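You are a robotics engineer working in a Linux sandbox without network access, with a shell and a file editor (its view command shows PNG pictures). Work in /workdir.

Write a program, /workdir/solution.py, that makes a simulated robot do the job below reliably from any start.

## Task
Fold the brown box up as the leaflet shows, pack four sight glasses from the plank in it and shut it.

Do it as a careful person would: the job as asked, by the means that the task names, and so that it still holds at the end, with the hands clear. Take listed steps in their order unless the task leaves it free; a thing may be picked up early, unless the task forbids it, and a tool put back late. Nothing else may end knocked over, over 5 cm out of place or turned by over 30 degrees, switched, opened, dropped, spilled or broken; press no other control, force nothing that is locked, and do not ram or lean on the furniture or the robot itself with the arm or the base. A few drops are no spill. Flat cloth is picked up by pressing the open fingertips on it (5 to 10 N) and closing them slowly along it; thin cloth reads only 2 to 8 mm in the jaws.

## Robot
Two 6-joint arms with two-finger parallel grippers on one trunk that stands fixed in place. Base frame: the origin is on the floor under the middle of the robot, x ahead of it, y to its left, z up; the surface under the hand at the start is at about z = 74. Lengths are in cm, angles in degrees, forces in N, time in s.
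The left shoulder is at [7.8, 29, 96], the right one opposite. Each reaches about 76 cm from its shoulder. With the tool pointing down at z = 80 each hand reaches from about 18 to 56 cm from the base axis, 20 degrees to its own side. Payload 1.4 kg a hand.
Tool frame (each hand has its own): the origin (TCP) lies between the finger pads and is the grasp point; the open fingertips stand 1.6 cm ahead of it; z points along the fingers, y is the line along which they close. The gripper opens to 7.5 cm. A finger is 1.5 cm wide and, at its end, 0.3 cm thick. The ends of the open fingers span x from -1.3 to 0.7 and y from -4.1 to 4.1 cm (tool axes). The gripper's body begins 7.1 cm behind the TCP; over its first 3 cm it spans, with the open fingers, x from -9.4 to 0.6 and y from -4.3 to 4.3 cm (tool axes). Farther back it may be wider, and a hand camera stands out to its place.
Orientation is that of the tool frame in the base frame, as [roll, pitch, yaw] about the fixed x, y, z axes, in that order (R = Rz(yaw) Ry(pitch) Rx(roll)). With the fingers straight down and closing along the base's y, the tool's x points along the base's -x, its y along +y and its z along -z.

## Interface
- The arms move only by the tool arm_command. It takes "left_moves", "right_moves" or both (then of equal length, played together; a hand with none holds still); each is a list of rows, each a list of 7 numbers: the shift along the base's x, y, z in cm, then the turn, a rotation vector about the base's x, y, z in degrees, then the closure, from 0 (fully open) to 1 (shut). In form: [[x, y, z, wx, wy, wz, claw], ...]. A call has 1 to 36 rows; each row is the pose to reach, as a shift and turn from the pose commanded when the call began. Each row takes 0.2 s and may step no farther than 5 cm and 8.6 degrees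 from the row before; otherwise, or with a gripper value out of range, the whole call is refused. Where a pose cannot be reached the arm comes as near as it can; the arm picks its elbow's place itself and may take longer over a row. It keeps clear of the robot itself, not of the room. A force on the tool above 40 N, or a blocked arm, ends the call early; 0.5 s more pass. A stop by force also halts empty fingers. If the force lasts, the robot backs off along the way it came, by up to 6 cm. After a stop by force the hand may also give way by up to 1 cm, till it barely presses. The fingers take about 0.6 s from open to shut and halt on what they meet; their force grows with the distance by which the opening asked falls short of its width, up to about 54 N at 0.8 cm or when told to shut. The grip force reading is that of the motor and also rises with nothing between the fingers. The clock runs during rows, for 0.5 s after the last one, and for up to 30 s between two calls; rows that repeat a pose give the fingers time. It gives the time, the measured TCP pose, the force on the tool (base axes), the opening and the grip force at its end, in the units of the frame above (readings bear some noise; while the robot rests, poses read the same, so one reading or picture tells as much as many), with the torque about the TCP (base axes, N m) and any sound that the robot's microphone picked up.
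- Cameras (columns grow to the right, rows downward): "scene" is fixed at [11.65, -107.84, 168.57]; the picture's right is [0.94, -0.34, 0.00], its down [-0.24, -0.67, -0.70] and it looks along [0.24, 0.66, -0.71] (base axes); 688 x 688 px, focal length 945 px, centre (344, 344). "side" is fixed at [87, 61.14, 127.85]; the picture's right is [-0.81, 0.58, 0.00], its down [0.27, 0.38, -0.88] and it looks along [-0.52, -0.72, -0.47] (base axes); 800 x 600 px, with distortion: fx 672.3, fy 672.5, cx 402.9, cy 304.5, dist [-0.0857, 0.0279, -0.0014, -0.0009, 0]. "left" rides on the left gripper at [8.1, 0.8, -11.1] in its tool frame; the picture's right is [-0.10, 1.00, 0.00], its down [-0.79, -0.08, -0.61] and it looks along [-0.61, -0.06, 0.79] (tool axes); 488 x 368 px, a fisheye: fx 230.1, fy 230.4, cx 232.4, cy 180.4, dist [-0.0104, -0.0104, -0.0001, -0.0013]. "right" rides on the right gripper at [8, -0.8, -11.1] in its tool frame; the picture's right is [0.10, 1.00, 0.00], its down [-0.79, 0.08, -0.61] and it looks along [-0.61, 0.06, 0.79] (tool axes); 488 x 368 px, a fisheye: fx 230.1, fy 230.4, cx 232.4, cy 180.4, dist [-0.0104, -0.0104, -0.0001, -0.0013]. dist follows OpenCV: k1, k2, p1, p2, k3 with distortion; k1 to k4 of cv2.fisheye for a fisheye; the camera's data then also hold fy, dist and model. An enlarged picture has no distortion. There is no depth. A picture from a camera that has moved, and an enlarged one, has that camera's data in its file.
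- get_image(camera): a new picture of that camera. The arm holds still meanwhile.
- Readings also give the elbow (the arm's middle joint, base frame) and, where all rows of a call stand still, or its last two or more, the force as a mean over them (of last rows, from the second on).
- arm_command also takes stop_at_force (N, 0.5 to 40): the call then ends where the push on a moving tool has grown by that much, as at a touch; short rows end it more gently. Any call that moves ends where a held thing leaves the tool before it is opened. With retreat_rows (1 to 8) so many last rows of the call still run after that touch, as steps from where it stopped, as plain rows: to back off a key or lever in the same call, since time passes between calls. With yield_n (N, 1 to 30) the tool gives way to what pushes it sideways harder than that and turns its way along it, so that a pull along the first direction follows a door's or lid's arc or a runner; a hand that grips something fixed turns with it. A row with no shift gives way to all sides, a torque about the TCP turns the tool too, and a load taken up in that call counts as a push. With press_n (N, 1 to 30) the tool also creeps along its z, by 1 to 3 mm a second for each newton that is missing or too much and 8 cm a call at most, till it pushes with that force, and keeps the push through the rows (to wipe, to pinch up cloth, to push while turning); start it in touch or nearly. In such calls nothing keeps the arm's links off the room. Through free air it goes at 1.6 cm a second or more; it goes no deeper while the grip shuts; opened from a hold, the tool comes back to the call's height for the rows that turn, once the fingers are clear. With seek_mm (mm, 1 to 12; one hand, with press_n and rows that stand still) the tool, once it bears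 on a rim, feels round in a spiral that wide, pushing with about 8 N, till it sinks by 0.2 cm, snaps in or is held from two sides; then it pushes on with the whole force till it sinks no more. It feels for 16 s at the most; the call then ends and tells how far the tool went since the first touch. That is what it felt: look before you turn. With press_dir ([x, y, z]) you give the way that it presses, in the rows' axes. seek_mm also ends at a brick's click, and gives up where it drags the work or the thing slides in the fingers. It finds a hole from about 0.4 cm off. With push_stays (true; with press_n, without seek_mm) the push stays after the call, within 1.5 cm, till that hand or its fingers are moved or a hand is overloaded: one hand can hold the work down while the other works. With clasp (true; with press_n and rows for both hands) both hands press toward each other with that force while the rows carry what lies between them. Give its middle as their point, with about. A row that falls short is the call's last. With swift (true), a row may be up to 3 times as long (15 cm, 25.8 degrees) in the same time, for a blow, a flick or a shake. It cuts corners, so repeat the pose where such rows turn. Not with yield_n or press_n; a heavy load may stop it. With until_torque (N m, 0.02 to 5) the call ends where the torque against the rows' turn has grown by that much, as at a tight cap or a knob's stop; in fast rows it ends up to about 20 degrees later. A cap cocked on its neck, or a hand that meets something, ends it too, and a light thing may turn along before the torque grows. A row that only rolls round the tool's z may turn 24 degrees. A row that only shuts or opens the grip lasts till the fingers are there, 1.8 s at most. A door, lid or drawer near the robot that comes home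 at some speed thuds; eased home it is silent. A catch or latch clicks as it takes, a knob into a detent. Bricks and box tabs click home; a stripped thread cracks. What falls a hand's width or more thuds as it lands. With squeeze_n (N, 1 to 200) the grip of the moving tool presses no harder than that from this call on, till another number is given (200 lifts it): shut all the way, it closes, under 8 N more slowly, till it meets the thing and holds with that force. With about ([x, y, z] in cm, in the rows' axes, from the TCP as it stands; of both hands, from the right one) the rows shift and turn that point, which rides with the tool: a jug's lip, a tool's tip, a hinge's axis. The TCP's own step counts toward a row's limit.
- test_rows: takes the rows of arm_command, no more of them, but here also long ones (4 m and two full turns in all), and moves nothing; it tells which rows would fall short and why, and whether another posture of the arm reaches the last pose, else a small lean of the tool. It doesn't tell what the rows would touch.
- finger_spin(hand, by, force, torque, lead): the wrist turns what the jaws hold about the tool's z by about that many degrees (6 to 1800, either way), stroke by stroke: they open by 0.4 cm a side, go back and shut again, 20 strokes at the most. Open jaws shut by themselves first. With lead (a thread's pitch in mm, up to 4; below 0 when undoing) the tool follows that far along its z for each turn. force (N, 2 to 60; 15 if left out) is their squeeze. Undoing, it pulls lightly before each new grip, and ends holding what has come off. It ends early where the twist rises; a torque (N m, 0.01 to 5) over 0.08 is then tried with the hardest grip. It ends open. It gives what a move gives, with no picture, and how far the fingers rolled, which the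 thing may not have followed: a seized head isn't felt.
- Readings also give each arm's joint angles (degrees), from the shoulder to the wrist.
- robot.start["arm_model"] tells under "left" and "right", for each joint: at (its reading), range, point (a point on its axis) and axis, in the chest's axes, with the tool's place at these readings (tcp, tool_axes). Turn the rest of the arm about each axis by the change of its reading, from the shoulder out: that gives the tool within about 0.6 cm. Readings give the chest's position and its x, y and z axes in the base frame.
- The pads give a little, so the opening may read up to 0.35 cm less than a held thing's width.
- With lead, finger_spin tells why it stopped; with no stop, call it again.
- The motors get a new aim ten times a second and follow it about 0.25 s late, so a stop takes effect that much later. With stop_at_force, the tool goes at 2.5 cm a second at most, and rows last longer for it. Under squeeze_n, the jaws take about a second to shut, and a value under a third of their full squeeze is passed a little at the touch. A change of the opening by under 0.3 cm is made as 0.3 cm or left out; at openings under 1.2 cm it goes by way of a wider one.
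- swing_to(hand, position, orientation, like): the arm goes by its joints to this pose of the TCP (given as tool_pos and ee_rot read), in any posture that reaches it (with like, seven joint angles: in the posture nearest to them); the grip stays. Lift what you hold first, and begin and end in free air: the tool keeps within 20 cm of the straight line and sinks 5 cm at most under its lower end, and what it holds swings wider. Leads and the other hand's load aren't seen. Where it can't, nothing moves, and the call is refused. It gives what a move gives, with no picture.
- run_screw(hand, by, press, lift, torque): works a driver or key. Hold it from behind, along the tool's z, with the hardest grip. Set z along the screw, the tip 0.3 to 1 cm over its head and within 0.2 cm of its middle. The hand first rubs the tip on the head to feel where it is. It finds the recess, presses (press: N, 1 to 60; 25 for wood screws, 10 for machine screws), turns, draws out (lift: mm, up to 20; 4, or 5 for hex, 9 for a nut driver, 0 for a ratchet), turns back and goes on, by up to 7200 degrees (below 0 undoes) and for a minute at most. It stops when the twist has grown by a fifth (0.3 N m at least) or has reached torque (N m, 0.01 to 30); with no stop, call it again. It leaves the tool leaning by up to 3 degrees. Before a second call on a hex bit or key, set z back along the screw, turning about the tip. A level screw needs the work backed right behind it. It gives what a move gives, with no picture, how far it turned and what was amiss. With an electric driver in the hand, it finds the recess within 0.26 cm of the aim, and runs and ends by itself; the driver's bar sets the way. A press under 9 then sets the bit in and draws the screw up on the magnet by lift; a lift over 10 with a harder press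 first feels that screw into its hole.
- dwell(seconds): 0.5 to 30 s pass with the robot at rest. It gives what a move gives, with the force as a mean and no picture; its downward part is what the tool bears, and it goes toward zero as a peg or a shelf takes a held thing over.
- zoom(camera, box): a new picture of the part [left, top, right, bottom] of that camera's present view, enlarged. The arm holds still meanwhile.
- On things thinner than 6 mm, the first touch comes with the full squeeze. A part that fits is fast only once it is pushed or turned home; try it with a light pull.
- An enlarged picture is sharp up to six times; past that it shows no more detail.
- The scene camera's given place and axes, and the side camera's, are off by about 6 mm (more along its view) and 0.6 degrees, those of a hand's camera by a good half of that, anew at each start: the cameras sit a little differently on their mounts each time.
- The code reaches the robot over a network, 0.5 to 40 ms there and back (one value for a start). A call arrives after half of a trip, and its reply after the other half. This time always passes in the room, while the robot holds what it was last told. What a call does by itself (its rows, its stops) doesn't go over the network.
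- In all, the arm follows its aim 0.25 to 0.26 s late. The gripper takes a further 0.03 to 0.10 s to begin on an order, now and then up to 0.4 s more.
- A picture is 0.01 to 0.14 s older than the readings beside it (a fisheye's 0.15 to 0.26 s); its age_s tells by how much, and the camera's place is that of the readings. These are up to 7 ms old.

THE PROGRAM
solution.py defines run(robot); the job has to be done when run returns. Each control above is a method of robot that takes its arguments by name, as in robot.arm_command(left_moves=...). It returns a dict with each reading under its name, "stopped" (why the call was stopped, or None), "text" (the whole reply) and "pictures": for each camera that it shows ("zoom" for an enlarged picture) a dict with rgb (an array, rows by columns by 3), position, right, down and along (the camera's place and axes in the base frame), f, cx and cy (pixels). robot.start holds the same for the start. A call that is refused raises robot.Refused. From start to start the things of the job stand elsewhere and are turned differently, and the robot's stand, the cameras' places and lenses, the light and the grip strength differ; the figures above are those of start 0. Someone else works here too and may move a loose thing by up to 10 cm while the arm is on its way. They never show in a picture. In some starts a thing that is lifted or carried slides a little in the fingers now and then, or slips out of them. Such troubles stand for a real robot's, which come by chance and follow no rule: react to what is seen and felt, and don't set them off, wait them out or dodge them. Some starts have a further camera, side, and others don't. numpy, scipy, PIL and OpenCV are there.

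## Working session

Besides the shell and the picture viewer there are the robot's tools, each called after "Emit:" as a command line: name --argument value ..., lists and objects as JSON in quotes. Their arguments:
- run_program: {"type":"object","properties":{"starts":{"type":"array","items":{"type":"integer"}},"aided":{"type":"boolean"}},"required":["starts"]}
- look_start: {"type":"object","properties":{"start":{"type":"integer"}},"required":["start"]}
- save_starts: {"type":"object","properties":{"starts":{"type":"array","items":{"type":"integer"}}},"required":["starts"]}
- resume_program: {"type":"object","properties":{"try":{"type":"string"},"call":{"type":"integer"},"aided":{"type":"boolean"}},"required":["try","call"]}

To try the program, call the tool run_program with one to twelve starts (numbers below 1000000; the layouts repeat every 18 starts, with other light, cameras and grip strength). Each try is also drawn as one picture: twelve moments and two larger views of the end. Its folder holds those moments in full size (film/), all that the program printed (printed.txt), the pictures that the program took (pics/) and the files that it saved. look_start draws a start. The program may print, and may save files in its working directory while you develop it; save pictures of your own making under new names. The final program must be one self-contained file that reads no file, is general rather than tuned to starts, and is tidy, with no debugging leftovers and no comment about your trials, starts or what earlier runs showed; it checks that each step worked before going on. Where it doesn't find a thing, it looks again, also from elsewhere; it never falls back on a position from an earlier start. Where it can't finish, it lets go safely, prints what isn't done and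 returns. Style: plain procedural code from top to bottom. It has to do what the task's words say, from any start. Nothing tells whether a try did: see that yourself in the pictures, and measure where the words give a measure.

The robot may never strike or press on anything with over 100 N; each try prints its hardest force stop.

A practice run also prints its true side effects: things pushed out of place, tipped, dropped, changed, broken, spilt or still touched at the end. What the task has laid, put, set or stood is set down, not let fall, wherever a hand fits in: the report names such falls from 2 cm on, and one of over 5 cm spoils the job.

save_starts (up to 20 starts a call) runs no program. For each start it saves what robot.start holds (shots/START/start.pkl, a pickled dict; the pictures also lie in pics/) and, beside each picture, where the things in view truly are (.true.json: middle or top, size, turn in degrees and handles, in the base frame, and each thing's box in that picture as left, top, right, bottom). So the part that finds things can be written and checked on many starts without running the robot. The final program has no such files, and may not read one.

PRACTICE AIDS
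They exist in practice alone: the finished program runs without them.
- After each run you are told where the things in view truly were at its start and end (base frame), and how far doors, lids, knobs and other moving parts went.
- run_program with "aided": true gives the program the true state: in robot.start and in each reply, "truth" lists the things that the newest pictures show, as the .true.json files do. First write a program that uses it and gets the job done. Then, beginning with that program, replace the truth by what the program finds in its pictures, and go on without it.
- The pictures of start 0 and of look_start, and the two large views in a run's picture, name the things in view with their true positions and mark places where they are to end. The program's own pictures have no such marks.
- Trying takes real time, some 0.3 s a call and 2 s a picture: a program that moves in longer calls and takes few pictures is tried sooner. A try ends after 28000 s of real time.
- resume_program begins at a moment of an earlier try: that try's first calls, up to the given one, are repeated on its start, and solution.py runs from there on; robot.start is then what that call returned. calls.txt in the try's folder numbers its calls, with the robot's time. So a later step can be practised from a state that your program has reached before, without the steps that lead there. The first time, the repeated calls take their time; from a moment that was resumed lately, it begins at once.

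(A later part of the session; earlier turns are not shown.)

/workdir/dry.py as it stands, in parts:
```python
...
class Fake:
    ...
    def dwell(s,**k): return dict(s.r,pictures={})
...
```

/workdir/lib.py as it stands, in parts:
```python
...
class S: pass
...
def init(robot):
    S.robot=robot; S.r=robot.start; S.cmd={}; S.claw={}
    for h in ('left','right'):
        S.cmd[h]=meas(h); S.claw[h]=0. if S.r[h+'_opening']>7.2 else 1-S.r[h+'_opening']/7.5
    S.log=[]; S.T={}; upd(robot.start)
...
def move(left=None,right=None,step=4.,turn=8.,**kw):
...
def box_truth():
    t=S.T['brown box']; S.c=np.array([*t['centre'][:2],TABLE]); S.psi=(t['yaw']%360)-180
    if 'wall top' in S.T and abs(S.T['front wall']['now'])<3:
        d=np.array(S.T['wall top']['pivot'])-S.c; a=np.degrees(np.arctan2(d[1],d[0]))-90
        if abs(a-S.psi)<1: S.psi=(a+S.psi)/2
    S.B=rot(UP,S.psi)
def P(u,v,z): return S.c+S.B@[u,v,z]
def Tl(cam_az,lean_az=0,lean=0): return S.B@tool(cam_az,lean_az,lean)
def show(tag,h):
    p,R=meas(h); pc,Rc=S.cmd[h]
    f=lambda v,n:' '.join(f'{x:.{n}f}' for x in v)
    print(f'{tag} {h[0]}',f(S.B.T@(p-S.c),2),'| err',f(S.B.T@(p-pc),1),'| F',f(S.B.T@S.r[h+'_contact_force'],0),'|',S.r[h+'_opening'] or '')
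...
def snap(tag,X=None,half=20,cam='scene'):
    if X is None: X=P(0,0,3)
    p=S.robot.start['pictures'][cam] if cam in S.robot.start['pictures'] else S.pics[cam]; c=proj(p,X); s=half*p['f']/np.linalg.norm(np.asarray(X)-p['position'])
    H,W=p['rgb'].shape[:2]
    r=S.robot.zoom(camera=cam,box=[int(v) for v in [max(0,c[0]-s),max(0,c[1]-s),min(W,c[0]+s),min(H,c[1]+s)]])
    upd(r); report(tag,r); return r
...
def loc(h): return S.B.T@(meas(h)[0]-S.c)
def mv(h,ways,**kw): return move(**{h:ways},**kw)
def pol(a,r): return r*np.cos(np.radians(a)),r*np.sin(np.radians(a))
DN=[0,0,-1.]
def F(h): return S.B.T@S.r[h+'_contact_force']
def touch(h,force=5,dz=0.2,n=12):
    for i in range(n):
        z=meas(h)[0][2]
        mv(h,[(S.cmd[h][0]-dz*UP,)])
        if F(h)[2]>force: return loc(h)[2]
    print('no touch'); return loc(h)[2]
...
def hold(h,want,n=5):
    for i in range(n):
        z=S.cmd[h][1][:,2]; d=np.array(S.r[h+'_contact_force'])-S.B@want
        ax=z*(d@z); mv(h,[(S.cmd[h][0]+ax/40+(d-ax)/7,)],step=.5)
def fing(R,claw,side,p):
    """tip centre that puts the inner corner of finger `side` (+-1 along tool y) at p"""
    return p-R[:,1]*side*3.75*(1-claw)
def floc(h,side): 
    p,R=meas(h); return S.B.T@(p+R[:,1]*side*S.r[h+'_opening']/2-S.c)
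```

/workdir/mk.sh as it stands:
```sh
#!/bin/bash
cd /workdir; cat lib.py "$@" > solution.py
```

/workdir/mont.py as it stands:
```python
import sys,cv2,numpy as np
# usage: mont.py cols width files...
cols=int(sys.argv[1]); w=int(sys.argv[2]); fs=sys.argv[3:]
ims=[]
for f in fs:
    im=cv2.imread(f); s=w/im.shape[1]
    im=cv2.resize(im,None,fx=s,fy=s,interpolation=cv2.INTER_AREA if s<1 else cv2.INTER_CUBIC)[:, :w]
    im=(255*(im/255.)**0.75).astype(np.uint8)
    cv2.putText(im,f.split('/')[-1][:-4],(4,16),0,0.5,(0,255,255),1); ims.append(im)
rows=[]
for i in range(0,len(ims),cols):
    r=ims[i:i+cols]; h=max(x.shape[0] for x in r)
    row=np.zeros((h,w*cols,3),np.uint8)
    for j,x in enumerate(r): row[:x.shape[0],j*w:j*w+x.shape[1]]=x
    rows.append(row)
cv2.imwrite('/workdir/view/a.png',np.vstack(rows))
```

Emit:
run_program --starts '[15]' --aided true

```text
start 15: the program ran to its end; ended at 38 s after 54 calls; force stops 0; side effects: sg box is still touched; sg box inner is still touched; picture: runs/018_start15/film.png
truly, at the start (base frame, cm): brown box middle [43.7, -16.9, 74.1], turned -174.0 degrees; sight glass middle [48.5, 8.7, 75.8], turned 80.0 degrees; brown box inside top [43.7, -17.1, 74.3], turned -174.0 degrees; sight glass middle [32.5, 8.7, 75.8], turned 0.0 degrees; sight glass middle [56.5, 8.7, 75.8], turned 120.0 degrees; sight glass middle [40.5, 8.7, 75.8], turned 40.0 degrees; plank middle [44.5, 8.7, 74.4], turned -90.0 degrees; brown box right side middle [33.4, -18.0, 74.1], turned to 0.0 degrees (shut 90.0, open 0.0); brown box right front ear middle [32.3, -7.0, 74.1], turned to -0.0 degrees (shut 90.0, open 0.0); brown box inner wall middle [42.1, -1.3, 74.1], turned to 0.0 degrees (shut 90.0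, open 0.0); brown box wall top middle [42.3, -3.7, 74.1], turned to -0.0 degrees (shut 90.0, open 0.0); brown box front wall middle [42.6, -6.2, 74.1], turned to -0.0 degrees (shut 90.0, open 0.0); brown box right back ear middle [34.5, -28.7, 74.1], turned to 0.0 degrees (shut 90.0, open 0.0); brown box back wall middle [44.8, -27.7, 74.1], turned to -0.0 degrees (shut 90.0, open 0.0); brown box left front ear middle [52.8, -4.9, 74.1], turned to -0.0 degrees (shut 90.0, open 0.0); duster middle [64.8, 21.9, 76.0], its own corners [[53.0, 22.4, 74.1], [65.1, 27.8, 74.1], [76.0, 13.9, 76.5], [72.8, 23.3, 75.8]], 21% lying open
truly, at the end (base frame, cm): brown box middle [44.1, -17.3, 74.1], turned -174.0 degrees; sight glass middle [48.5, 8.7, 75.8], turned 80.0 degrees; brown box inside top [44.1, -17.5, 74.3], turned -174.0 degrees; sight glass middle [32.5, 8.7, 75.8], turned 0.0 degrees; sight glass middle [56.5, 8.7, 75.8], turned 120.0 degrees; sight glass middle [40.5, 8.7, 75.8], turned 40.0 degrees; brown box right side middle [33.8, -18.5, 74.2], turned to 1.1 degrees (shut 90.0, open 0.0); brown box left side middle [54.3, -16.1, 74.2], turned to 0.1 degrees (shut 90.0, open 0.0); brown box left front ear middle [53.1, -5.2, 74.2], turned to 0.0 degrees (shut 90.0, open 0.0); brown box front wall middle [42.9, -6.5, 74.2], turned to 0.0 degrees (shut 90.0, open 0.0); brown box wall top middle [42.6, -4.1, 74.2], turned to -0.0 degrees (shut 90.0, open 0.0); brown box right back ear middle [35.1, -29.2, 74.2], turned to 0.0 degrees (shut 90.0, open 0.0); brown box right front ear middle [32.6, -7.5, 74.2], turned to 0.0 degrees (shut 90.0, open 0.0); brown box inner wall middle [42.3, -1.6, 74.2], turned to -0.0 degrees (shut 90.0, open 0.0); brown box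 back wall middle [45.3, -28.1, 74.1], turned to 0.0 degrees (shut 90.0, open 0.0); brown box left back ear middle [55.5, -26.8, 74.2], turned to 0.0 degrees (shut 90.0, open 0.0)
truly, parts that move: brown box right side turns from 90 (shut) to 0 (open) degrees: 0 at the start, 0 to 5.2 on the way, 1.1 at the end; brown box right front ear turns from 90 (shut) to 0 (open) degrees: -0 at the start, -0 to -0 on the way, 0 at the end; brown box inner wall turns from 90 (shut) to 0 (open) degrees: 0 at the start, 0 to 0 on the way, -0 at the end; brown box wall top turns from 90 (shut) to 0 (open) degrees: -0 at the start, -0 to -0 on the way, -0 at the end; brown box front wall turns from 90 (shut) to 0 (open) degrees: -0 at the start, -0 to -0 on the way, 0 at the end; brown box right back ear turns from 90 (shut) to 0 (open) degrees: 0 at the start, 0 to 0 on the way, 0 at the end; brown box back wall turns from 90 (shut) to 0 (open) degrees: -0 at the start, -0 to -0 on the way, 0 at the end; brown box left front ear turns from 90 (shut) to 0 (open) degrees: -0 at the start, -0 to -0 on the way, 0 at the end
hold l 6.29 3.28 0.59 | err 2.4 -3.2 4.1 | F -0 -1 13 | 
in [-12.3   -0.01  -0.24] [-6.7   2.22  5.1 ]
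==  box 43.9 -17.2 6
[-12.18  -0.17  -0.09] [-7. -1. -1.]==  box 44.0 -17.3 6; near side 2
[-12.17  -0.16  -0.04] [-5. -2.  0.]==  box 44.0 -17.3 6; near side 2
[-12.16  -0.16   0.03] [-4.  1. -2.]==  box 44.0 -17.3 6; near side 2
[-12.12  -0.18   0.14] [-3.  0. -4.]==  box 44.0 -17.3 6; near side 4
[-12.09  -0.15   0.3 ] [-4.  1. -5.]==  box 44.0 -17.3 6; near side 5
[-11.03  -0.04   0.67] [ 0.  0. -1.]==  box 44.0 -17.3 6; near side 1
[-10.83  -0.06   0.8 ] [-0.  0. -2.]==  box 44.0 -17.3 6; near side 1
[-10.77   0.01   0.91] [ 1.  1. -2.]==  box 44.0 -17.3 6; near side 1
in [-12.19  -0.01  -0.24] [-5.62  2.01  9.9 ]
==  box 44.0 -17.3 6
[-12.1   -0.02  -0.14] [-6.  1. -1.]==  box 44.0 -17.3 6; near side 1
[-12.08  -0.06  -0.07] [-5.  1. -1.]==  box 44.1 -17.3 6; near side 1
[-12.05  -0.09   0.07] [-3.  1. -4.]==  box 44.1 -17.3 6; near side 2
[-12.07  -0.05   0.21] [-3. -1. -2.]==  box 44.1 -17.3 6; near side 3
[-10.88  -0.07   0.6 ] [ 0.  1. -1.]==  box 44.1 -17.3 6; near side 1
[-10.72   0.01   0.78] [-1.  0. -2.]==  box 44.1 -17.3 6; near side 1
[-10.66   0.05   0.89] [ 0.  0. -1.]==  box 44.1 -17.3 6; near side 1
[-10.54   0.1    1.09] [ 1. -1. -2.]==  box 44.1 -17.3 6; near side 1
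```

```bash
cd /workdir; python3 mont.py 3 560 $(ls runs/018_start15/pics/*zoom.png | sed -n '1p;4p;6p;10p;14p;15p')
```

```text
(no output)
```

View /workdir/view/a.png

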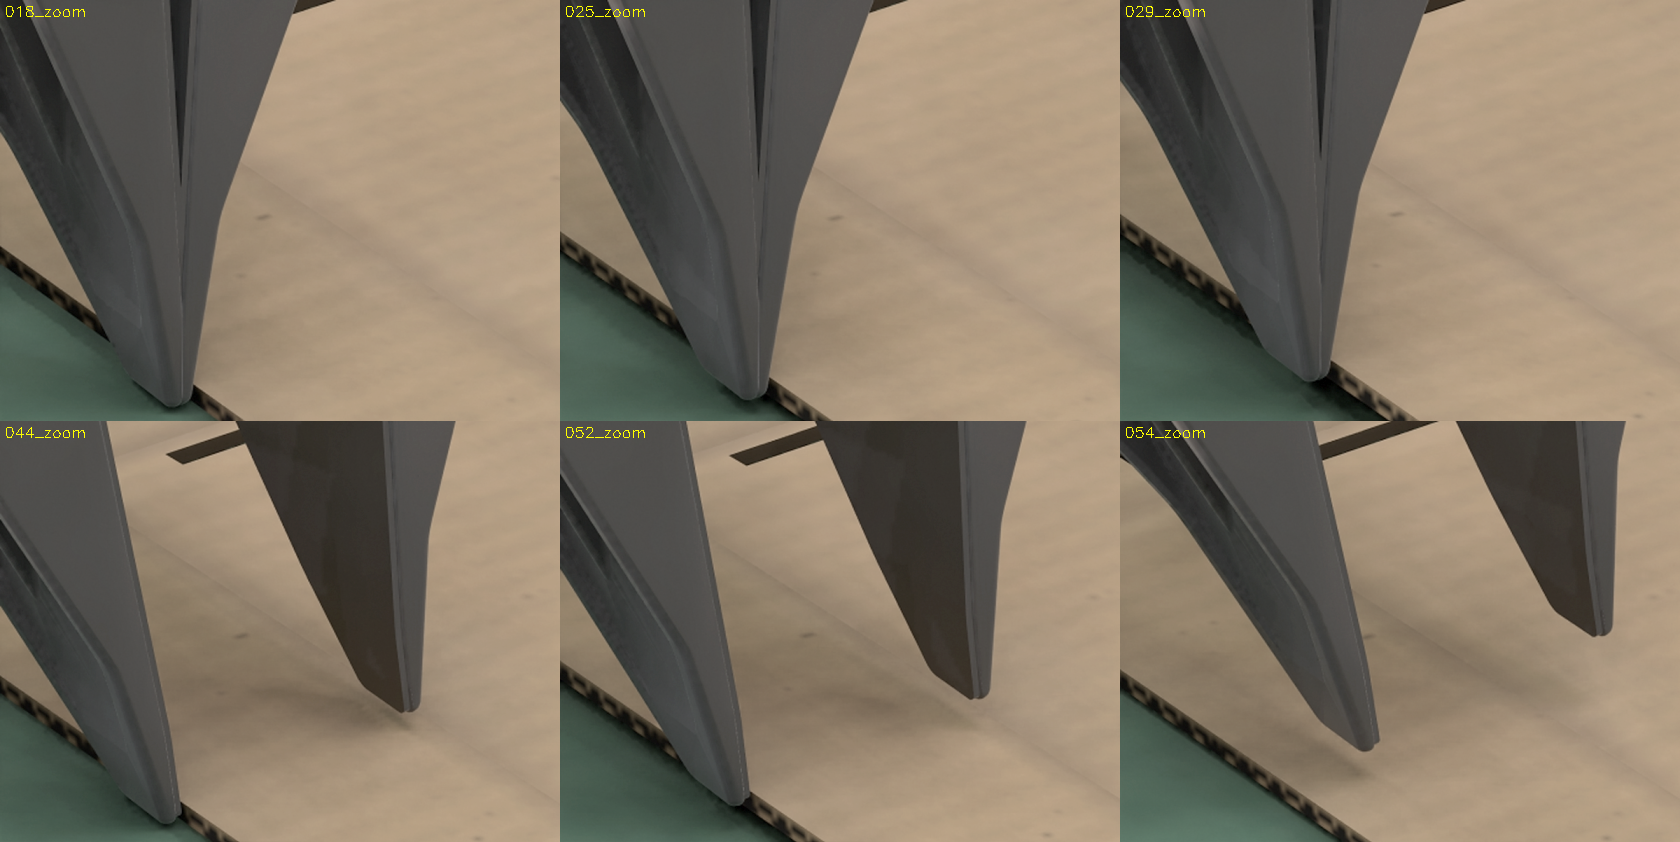

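```bash
cd /workdir; cat > e1.py <<'EOF'
def run(robot):
    init(robot); box_truth()
    RL=Tl(120,-70,40)
    RR=Tl(270,0,0)
    move(left=[(P(3,22,16),RL,1),(P(4,3,3),)],right=[(P(-13.5,-1,8),RR,1),(P(-13.5,-1,1.5),)])
    move(left=[(P(4,3,0.3),)],step=0.5); hold('left',[-5,0,30],7); show('hold','left')
    h='right'; v=2
    for lean,over,claw in ((15,3.5,0.5),(10,3.5,1)):
        R=Tl(270,0,lean); side=1 if R[:,1]@S.B[:,0]<0 else -1
        Q=lambda u,z: fing(R,claw,side,P(u,v,z))
        mv(h,[(Q(-13.0,2.5),R,claw),(Q(-13.0,0.4),)],step=1)
        touch(h); z0=floc(h,side)[2]
        mv(h,[(Q(-11.6,z0),)],step=0.2,press_n=3,press_dir=DN); print('in',floc(h,side),F(h))
        u0=-floc(h,side)[0]
        mv(h,[(Q(-u0+over,z0+.6),)],step=0.3); print('in',floc(h,side),F(h))
        for dz in np.arange(.9,3.4,.35):
            mv(h,[(Q(-u0+over,z0+dz),)]); print(floc(h,side),F(h).round(),end='')
            snap('',P(-11,v,1),3,'side')
            if floc(h,side)[0]>-10: break
        if S.T['right side']['now']>15: break
        box_truth()
    else: return
    for a in (50,70,90):
        du,dz=pol(a,u0-8.15-.6)
        mv(h,[(Q(-8.15-du+1,z0+dz),)],step=0.3); show('arc',h)
        snap(a,P(-8,-3,1),10)
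    mv(h,[(Q(-11.5,3),None,0),(Q(-11.5,7),)],step=1)
    snap('rel')
    robot.dwell(seconds=20)
    snap('rel20')
    mv(h,[(P(-14,-5,7),None,1),(P(-14,-5,3),),(P(-6,-5,3),)],step=1)
    snap('over')
    mv(h,[(P(-13,-5,3),),(P(-13,-5,9),)],step=1)
    snap('rel')
    robot.dwell(seconds=20)
    snap('rel20')
EOF
./mk.sh e1.py; python3 dry.py 15
```

```text
15 []
```

Emit:
run_program --starts '[15]' --aided true

```text
start 15: the program ran to its end; ended at 40 s after 39 calls; force stops 0; side effects: sg box is still touched; sg box inner is still touched; picture: runs/019_start15/film.png
truly, at the start (base frame, cm): brown box middle [43.7, -16.9, 74.1], turned -174.0 degrees; sight glass middle [48.5, 8.7, 75.8], turned 80.0 degrees; brown box inside top [43.7, -17.1, 74.3], turned -174.0 degrees; sight glass middle [32.5, 8.7, 75.8], turned 0.0 degrees; sight glass middle [56.5, 8.7, 75.8], turned 120.0 degrees; sight glass middle [40.5, 8.7, 75.8], turned 40.0 degrees; plank middle [44.5, 8.7, 74.4], turned -90.0 degrees; brown box right side middle [33.4, -18.0, 74.1], turned to 0.0 degrees (shut 90.0, open 0.0); brown box right front ear middle [32.3, -7.0, 74.1], turned to -0.0 degrees (shut 90.0, open 0.0); brown box inner wall middle [42.1, -1.3, 74.1], turned to 0.0 degrees (shut 90.0, open 0.0); brown box wall top middle [42.3, -3.7, 74.1], turned to -0.0 degrees (shut 90.0, open 0.0); brown box front wall middle [42.6, -6.2, 74.1], turned to -0.0 degrees (shut 90.0, open 0.0); brown box right back ear middle [34.5, -28.7, 74.1], turned to 0.0 degrees (shut 90.0, open 0.0); brown box back wall middle [44.8, -27.7, 74.1], turned to -0.0 degrees (shut 90.0, open 0.0); brown box left front ear middle [52.8, -4.9, 74.1], turned to -0.0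 degrees (shut 90.0, open 0.0); duster middle [64.8, 21.9, 76.0], its own corners [[53.0, 22.4, 74.1], [65.1, 27.8, 74.1], [76.0, 13.9, 76.5], [72.8, 23.3, 75.8]], 21% lying open
truly, at the end (base frame, cm): brown box middle [44.3, -17.2, 74.1], turned -173.0 degrees; sight glass middle [48.5, 8.7, 75.8], turned 80.0 degrees; brown box inside top [44.3, -17.4, 74.3], turned -173.0 degrees; sight glass middle [32.5, 8.7, 75.8], turned 0.0 degrees; sight glass middle [56.5, 8.7, 75.8], turned 120.0 degrees; sight glass middle [40.5, 8.7, 75.8], turned 40.0 degrees; brown box right side middle [34.1, -18.5, 74.2], turned to 0.8 degrees (shut 90.0, open 0.0); brown box left side middle [54.6, -16.0, 74.1], turned to 0.1 degrees (shut 90.0, open 0.0); brown box left front ear middle [53.2, -5.0, 74.2], turned to 0.0 degrees (shut 90.0, open 0.0); brown box right front ear middle [32.8, -7.5, 74.2], turned to 0.0 degrees (shut 90.0, open 0.0); brown box front wall middle [43.0, -6.5, 74.2], turned to 0.0 degrees (shut 90.0, open 0.0); brown box wall top middle [42.7, -4.0, 74.2], turned to -0.1 degrees (shut 90.0, open 0.0); brown box right back ear middle [35.4, -29.1, 74.2], turned to 0.0 degrees (shut 90.0, open 0.0); brown box inner wall middle [42.4, -1.6, 74.1], turned to 0.0 degrees (shut 90.0, open 0.0); brown box left back ear middle [55.8, -26.6, 74.2], turned to 0.0 degrees (shut 90.0, open 0.0); brown box back wall middle [45.6, -28.0, 74.1], turned to 0.0 degrees (shut 90.0, open 0.0)
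truly, parts that move: brown box right side turns from 90 (shut) to 0 (open) degrees: 0 at the start, 0 to 5.7 on the way, 0.8 at the end; brown box right front ear turns from 90 (shut) to 0 (open) degrees: -0 at the start, -0 to -0 on the way, 0 at the end; brown box inner wall turns from 90 (shut) to 0 (open) degrees: 0 at the start, 0 to 0 on the way, 0 at the end; brown box wall top turns from 90 (shut) to 0 (open) degrees: -0 at the start, -0.1 to -0 on the way, -0.1 at the end; brown box front wall turns from 90 (shut) to 0 (open) degrees: -0 at the start, -0 to -0 on the way, 0 at the end; brown box right back ear turns from 90 (shut) to 0 (open) degrees: 0 at the start, 0 to 0 on the way, 0 at the end; brown box back wall turns from 90 (shut) to 0 (open) degrees: -0 at the start, -0 to -0 on the way, 0 at the end; brown box left front ear turns from 90 (shut) to 0 (open) degrees: -0 at the start, -0 to -0 on the way, 0 at the end
hold l 7.95 3.60 -0.47 | err 2.8 -5.1 5.8 | F -6 1 26 | 
in [-12.23   1.95  -0.21] [-5.55 -0.21  4.5 ]
in [-11.67   1.73   0.04] [-9.61  1.33 -1.  ]
[-11.58   1.66   0.11] [-6.  2. -4.]==  box 44.2 -17.2 7; near side 2
[-11.56   1.63   0.38] [-5.  1. -4.]==  box 44.2 -17.2 7; near side 6
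[-9.23  1.93  1.23] [ 1.  0. -2.]==  box 44.2 -17.2 7; near side 1
in [-12.4    1.69  -0.29] [-5.85  1.61  9.2 ]
in [-12.25   1.67  -0.25] [-10.58   1.67   5.4 ]
[-12.16   1.63  -0.18] [-9.  1. -2.]==  box 44.3 -17.2 7
[-12.11   1.62   0.08] [-7.  1. -4.]==  box 44.3 -17.2 7; near side 3
[-10.14   1.8    0.82] [ 2.  1. -2.]==  box 44.3 -17.2 7; near side 1
[-9.09  1.95  1.28] [ 0. -0. -2.]==  box 44.3 -17.2 7; near side 1
```

```bash
cd /workdir
cat > e1.py <<'EOF'
def run(robot):
    init(robot); box_truth()
    move(right=[(P(-9,-8,12),Tl(230),1),(P(-9,-4,3),),(P(-9,-4,1),)],left=[(P(-10,15,12),Tl(180),1)])
    touch('right',18); show('hold','right')
    h='left'; u=-10
    for lean,over,claw in ((8,1.5,1),(15,2.5,0.5),(10,3.5,1)):
        R=Tl(180,270,lean); side=1 if R[:,1]@S.B[:,1]>0 else -1
        Q=lambda v,z: fing(R,claw,side,P(u,v,z))
        mv(h,[(Q(14.8,2.5),R,claw),(Q(14.8,0.8),)],step=1)
        touch(h); z0=floc(h,side)[2]
        mv(h,[(Q(12.8,z0),)],step=0.2,press_n=3,press_dir=DN); print('in',floc(h,side),F(h))
        v0=floc(h,side)[1]
        for dz in np.arange(.5,3.4,.4):
            mv(h,[(Q(v0-over-dz*dz/11,z0+dz),)],step=.2); print(floc(h,side),F(h).round(),end='')
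            snap('',P(-10,12,1),5)
            if S.T['right front ear']['now']<2 and dz>1: break
        if S.T['right front ear']['now']>15: break
        box_truth()
    else: return
    mv(h,[(Q(15,3),None,1)],step=1); snap('rel')
    for v in (11,9.5,8.3,7,6):
        mv(h,[(Q(15,1.5),Tl(180,270,0)),(Q(12,1.5),),(Q(v,2.5),)],step=.7); snap('over')
        mv(h,[(Q(15,2.5),)],step=1); snap('rel')
    robot.dwell(seconds=20)
    snap('rel20')
EOF
./mk.sh e1.py; python3 dry.py 15
```

```text
15 []
```

Emit:
run_program --starts '[15]' --aided true

```text
start 15: the program crashed; ended at 32 s after 37 calls; force stops 0; side effects: sg box right side is still touched; picture: runs/020_start15/film.png
truly, at the start (base frame, cm): brown box middle [43.7, -16.9, 74.1], turned -174.0 degrees; sight glass middle [48.5, 8.7, 75.8], turned 80.0 degrees; brown box inside top [43.7, -17.1, 74.3], turned -174.0 degrees; sight glass middle [32.5, 8.7, 75.8], turned 0.0 degrees; sight glass middle [56.5, 8.7, 75.8], turned 120.0 degrees; sight glass middle [40.5, 8.7, 75.8], turned 40.0 degrees; plank middle [44.5, 8.7, 74.4], turned -90.0 degrees; brown box right side middle [33.4, -18.0, 74.1], turned to 0.0 degrees (shut 90.0, open 0.0); brown box right front ear middle [32.3, -7.0, 74.1], turned to -0.0 degrees (shut 90.0, open 0.0); brown box inner wall middle [42.1, -1.3, 74.1], turned to 0.0 degrees (shut 90.0, open 0.0); brown box wall top middle [42.3, -3.7, 74.1], turned to -0.0 degrees (shut 90.0, open 0.0); brown box front wall middle [42.6, -6.2, 74.1], turned to -0.0 degrees (shut 90.0, open 0.0); brown box right back ear middle [34.5, -28.7, 74.1], turned to 0.0 degrees (shut 90.0, open 0.0); brown box back wall middle [44.8, -27.7, 74.1], turned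 to -0.0 degrees (shut 90.0, open 0.0); brown box left front ear middle [52.8, -4.9, 74.1], turned to -0.0 degrees (shut 90.0, open 0.0); duster middle [64.8, 21.9, 76.0], its own corners [[53.0, 22.4, 74.1], [65.1, 27.8, 74.1], [76.0, 13.9, 76.5], [72.8, 23.3, 75.8]], 21% lying open
truly, at the end (base frame, cm): brown box middle [43.6, -17.0, 74.1], turned -174.0 degrees; sight glass middle [48.5, 8.7, 75.8], turned 80.0 degrees; brown box inside top [43.7, -17.1, 74.3], turned -174.0 degrees; sight glass middle [32.5, 8.7, 75.8], turned 0.0 degrees; sight glass middle [56.5, 8.7, 75.8], turned 120.0 degrees; sight glass middle [40.5, 8.7, 75.8], turned 40.0 degrees; brown box right front ear middle [32.3, -7.1, 74.4], turned to 5.8 degrees (shut 90.0, open 0.0); brown box right side middle [33.4, -18.0, 74.1], turned to 0.0 degrees (shut 90.0, open 0.0); brown box right back ear middle [34.5, -28.7, 74.1], turned to 0.2 degrees (shut 90.0, open 0.0); brown box wall top middle [42.3, -3.7, 74.2], turned to -0.0 degrees (shut 90.0, open 0.0); brown box front wall middle [42.5, -6.2, 74.2], turned to -0.0 degrees (shut 90.0, open 0.0); brown box inner wall middle [42.0, -1.3, 74.2], turned to -0.0 degrees (shut 90.0, open 0.0); brown box back wall middle [44.8, -27.7, 74.1], turned to 0.1 degrees (shut 90.0, open 0.0); brown box right lid wing middle [36.5, -39.2, 74.2], turned to 0.0 degrees (shut 90.0, open 0.0); plank middle [44.5, 8.7, 74.4], turned -90.0 degrees; brown box lid middle [45.8, -38.0, 74.2], turned to -0.1 degrees (shut 90.0, open 0.0)
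truly, parts that move: brown box right side turns from 90 (shut) to 0 (open) degrees: 0 at the start, 0 to 0 on the way, 0 at the end; brown box right front ear turns from 90 (shut) to 0 (open) degrees: -0 at the start, -0 to 24.3 on the way, 5.8 at the end; brown box inner wall turns from 90 (shut) to 0 (open) degrees: 0 at the start, 0 to 0 on the way, -0 at the end; brown box wall top turns from 90 (shut) to 0 (open) degrees: -0 at the start, -0 to -0 on the way, -0 at the end; brown box front wall turns from 90 (shut) to 0 (open) degrees: -0 at the start, -0 to -0 on the way, -0 at the end; brown box right back ear turns from 90 (shut) to 0 (open) degrees: 0 at the start, 0 to 0.2 on the way, 0.2 at the end; brown box back wall turns from 90 (shut) to 0 (open) degrees: -0 at the start, -0 to 0.1 on the way, 0.1 at the end; brown box left front ear turns from 90 (shut) to 0 (open) degrees: -0 at the start, -0 to -0 on the way, -0 at the end
hold r -9.13 -4.11 -0.08 | err -0.1 -0.1 0.7 | F -2 2 22 | 
in [-10.09  13.64   0.09] [-1.61  5.6   4.6 ]
[-10.1   13.58   0.28] [-1.  7.  2.]==  box 43.7 -16.9 6; near front ear 1
[-10.08  13.56   0.44] [-0.  5. -2.]==  box 43.7 -16.9 6; near front ear 2
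[-10.11  13.52   0.6 ] [ 0.  5. -2.]==  box 43.7 -16.9 6; near front ear 4
[-10.08  13.46   0.98] [ 2.  3. -1.]==  box 43.7 -16.9 6; near front ear 8
[-10.06  13.42   1.38] [ 2.  3. -2.]==  box 43.7 -17.0 6; near front ear 12
[-10.12  13.3    1.72] [ 2.  5. -1.]==  box 43.6 -17.0 6; near front ear 15
[-10.09  13.19   2.15] [ 1.  4. -2.]==  box 43.6 -17.0 6; near front ear 20
[-10.11  13.01   2.55] [ 3.  4. -0.]==  box 43.6 -17.0 6; near front ear 24
== rel box 43.6 -17.0 6; near front ear 6
UNREACH gap 10 11 -1.6
   note {'left hand out of reach, approached as far as the arm can': 'row 8 (row 8: the arm would meet the other arm; short by 0.7 cm and 0.0 degrees)', 'the left forearm leant on something, up to 5 N': ''}
Traceback (most recent call last):
  File "solution.py", line 169, in run
    mv(h,[(Q(15,1.5),Tl(180,270,0)),(Q(12,1.5),),(Q(v,2.5),)],step=.7); snap('over')
    ~~^^^^^^^^^^^^^^^^^^^^^^^^^^^^^^^^^^^^^^^^^^^^^^^^^^^^^^^^^^^^^^^^
  File "solution.py", line 128, in mv
    def mv(h,ways,**kw): return move(**{h:ways},**kw)
                                ~~~~^^^^^^^^^^^^^^^^^
  File "solution.py", line 97, in move
    if any('reach' in k for k in extra): raise RuntimeError('reach')
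                                         ^^^^^^^^^^^^^^^^^^^^^^^^^^^
RuntimeError: reach
```

```bash
cd /workdir; cat > e1.py <<'EOF'
def run(robot):
    init(robot); box_truth()
    move(right=[(P(-10,-10,12),Tl(260,90,15),1),(P(-10,-6,3),),(P(-10,-6,1),)],left=[(P(-10,15,12),Tl(180),1)])
    hold('right',[0,0,15],4); show('hold','right')
    h='left'; u=-10.3
    R=Tl(180,270,8)
    Q=lambda v,z: P(u,v,z)
    mv(h,[(Q(14.8,2.5),R,1),(Q(14.8,0.8),)],step=1)
    z0=touch(h)
    mv(h,[(Q(12.8,z0),)],step=0.2,press_n=3,press_dir=DN)
    v0=loc(h)[1]
    mv(h,[(Q(v0-1.5,z0+1),),(Q(v0-2.5,z0+3.5),),(Q(v0-3.5,z0+4.3),)],step=.2); snap('up',P(-10,10,1),7)
    mv(h,[(Q(15,3),None,1)],step=1); snap('rel',P(-10,10,1),7)
    for v,z,t in ((10.5,2.5,0),(9,2.5,0),(9,2.5,25),(7,2.5,0),(5.5,1.8,0),(4.5,0.6,0),(4.5,0.6,25)):
        mv(h,[(Q(15,.5),Tl(180,270,15)),(Q(13.3,.4),),(Q(11.5,1.5),),(Q(max(v,8),2.5),),(Q(v,z),)],step=.7)
        if t: robot.dwell(seconds=t)
        snap(('over',t),P(-10,10,1),7)
        mv(h,[(Q(max(v,8),2.7),),(Q(15,2.5),)],step=1); snap('rel',P(-10,10,1),7)
    robot.dwell(seconds=25)
    snap('rel25',P(-10,10,1),7)
EOF
./mk.sh e1.py; python3 dry.py 15
```

```text
15 []
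```

Emit:
run_program --starts '[15]' --aided true

```text
start 15: the program ran to its end; ended at 148 s after 49 calls; force stops 0; side effects: sg box right side is still touched; picture: runs/021_start15/film.png
truly, at the start (base frame, cm): brown box middle [43.7, -16.9, 74.1], turned -174.0 degrees; sight glass middle [48.5, 8.7, 75.8], turned 80.0 degrees; brown box inside top [43.7, -17.1, 74.3], turned -174.0 degrees; sight glass middle [32.5, 8.7, 75.8], turned 0.0 degrees; sight glass middle [56.5, 8.7, 75.8], turned 120.0 degrees; sight glass middle [40.5, 8.7, 75.8], turned 40.0 degrees; plank middle [44.5, 8.7, 74.4], turned -90.0 degrees; brown box right side middle [33.4, -18.0, 74.1], turned to 0.0 degrees (shut 90.0, open 0.0); brown box right front ear middle [32.3, -7.0, 74.1], turned to -0.0 degrees (shut 90.0, open 0.0); brown box inner wall middle [42.1, -1.3, 74.1], turned to 0.0 degrees (shut 90.0, open 0.0); brown box wall top middle [42.3, -3.7, 74.1], turned to -0.0 degrees (shut 90.0, open 0.0); brown box front wall middle [42.6, -6.2, 74.1], turned to -0.0 degrees (shut 90.0, open 0.0); brown box right back ear middle [34.5, -28.7, 74.1], turned to 0.0 degrees (shut 90.0, open 0.0); brown box back wall middle [44.8, -27.7, 74.1], turned to -0.0 degrees (shut 90.0, open 0.0); brown box left front ear middle [52.8, -4.9, 74.1], turned to -0.0 degrees (shut 90.0, open 0.0); duster middle [64.8, 21.9, 76.0], its own corners [[53.0, 22.4, 74.1], [65.1, 27.8, 74.1], [76.0, 13.9, 76.5], [72.8, 23.3, 75.8]], 21% lying open
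truly, at the end (base frame, cm): brown box middle [42.7, -19.7, 74.1], turned -165.0 degrees; sight glass middle [48.5, 8.7, 75.8], turned 80.0 degrees; brown box inside top [42.8, -19.8, 74.3], turned -165.0 degrees; sight glass middle [32.5, 8.7, 75.8], turned 0.0 degrees; sight glass middle [56.5, 8.7, 75.8], turned 120.0 degrees; sight glass middle [40.5, 8.7, 75.8], turned 40.0 degrees; brown box right side middle [32.8, -22.4, 74.1], turned to -0.0 degrees (shut 90.0, open 0.0); brown box right back ear middle [35.7, -32.8, 74.2], turned to 0.5 degrees (shut 90.0, open 0.0); brown box inner wall middle [38.6, -4.5, 74.2], turned to 0.4 degrees (shut 90.0, open 0.0); brown box wall top middle [39.2, -6.8, 74.2], turned to 0.2 degrees (shut 90.0, open 0.0); brown box right front ear middle [29.9, -11.9, 75.0], turned to 18.7 degrees (shut 90.0, open 0.0); brown box front wall middle [39.9, -9.2, 74.2], turned to -0.0 degrees (shut 90.0, open 0.0); brown box back wall middle [45.6, -30.1, 74.1], turned to 0.1 degrees (shut 90.0, open 0.0); brown box right lid wing middle [39.4, -42.8, 74.2], turned to 0.0 degrees (shut 90.0, open 0.0); plank middle [44.5, 8.7, 74.4], turned -90.0 degrees; brown box lid middle [48.3, -40.0, 74.2], turned to -0.0 degrees (shut 90.0, open 0.0)
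truly, parts that move: brown box right side turns from 90 (shut) to 0 (open) degrees: 0 at the start, -0.1 to 0 on the way, -0 at the end; brown box right front ear turns from 90 (shut) to 0 (open) degrees: -0 at the start, -0 to 46 on the way, 18.7 at the end; brown box inner wall turns from 90 (shut) to 0 (open) degrees: 0 at the start, 0 to 0.8 on the way, 0.4 at the end; brown box wall top turns from 90 (shut) to 0 (open) degrees: -0 at the start, -0 to 0.7 on the way, 0.2 at the end; brown box front wall turns from 90 (shut) to 0 (open) degrees: -0 at the start, -0 to 0.6 on the way, -0 at the end; brown box right back ear turns from 90 (shut) to 0 (open) degrees: 0 at the start, 0 to 0.5 on the way, 0.5 at the end; brown box back wall turns from 90 (shut) to 0 (open) degrees: -0 at the start, -0 to 0.1 on the way, 0.1 at the end; brown box left front ear turns from 90 (shut) to 0 (open) degrees: -0 at the start, -0 to -0 on the way, 0 at the end
hold r -10.16 -6.75 0.15 | err -0.0 0.1 0.4 | F 0 1 17 | 
== up box 43.6 -16.9 6; near front ear 46
== rel box 43.6 -16.9 6; near front ear 19
== ('over', 0) box 43.6 -16.9 6; near front ear 39
== rel box 43.6 -16.9 6; near front ear 20
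== ('over', 0) box 43.6 -17.1 6; near front ear 40
== rel box 43.5 -17.0 7; near front ear 20
== ('over', 25) box 43.5 -17.2 7; near front ear 38
== rel box 43.5 -17.2 7; near front ear 20
== ('over', 0) box 43.2 -17.8 9; near front ear 35
== rel box 43.2 -17.8 9; near front ear 20
== ('over', 0) box 42.9 -18.5 13; near front ear 18
== rel box 42.9 -18.6 13; near front ear 20
== ('over', 0) box 42.8 -19.8 15; near front ear 19; wall top 1; inner wall 1
== rel box 42.8 -19.8 15; inner wall 1; wall top 1; near front ear 19
== ('over', 25) box 42.8 -19.7 15; near front ear 19; front wall 1
== rel box 42.7 -19.7 15; near front ear 19
== rel25 box 42.7 -19.7 15; near front ear 19
```

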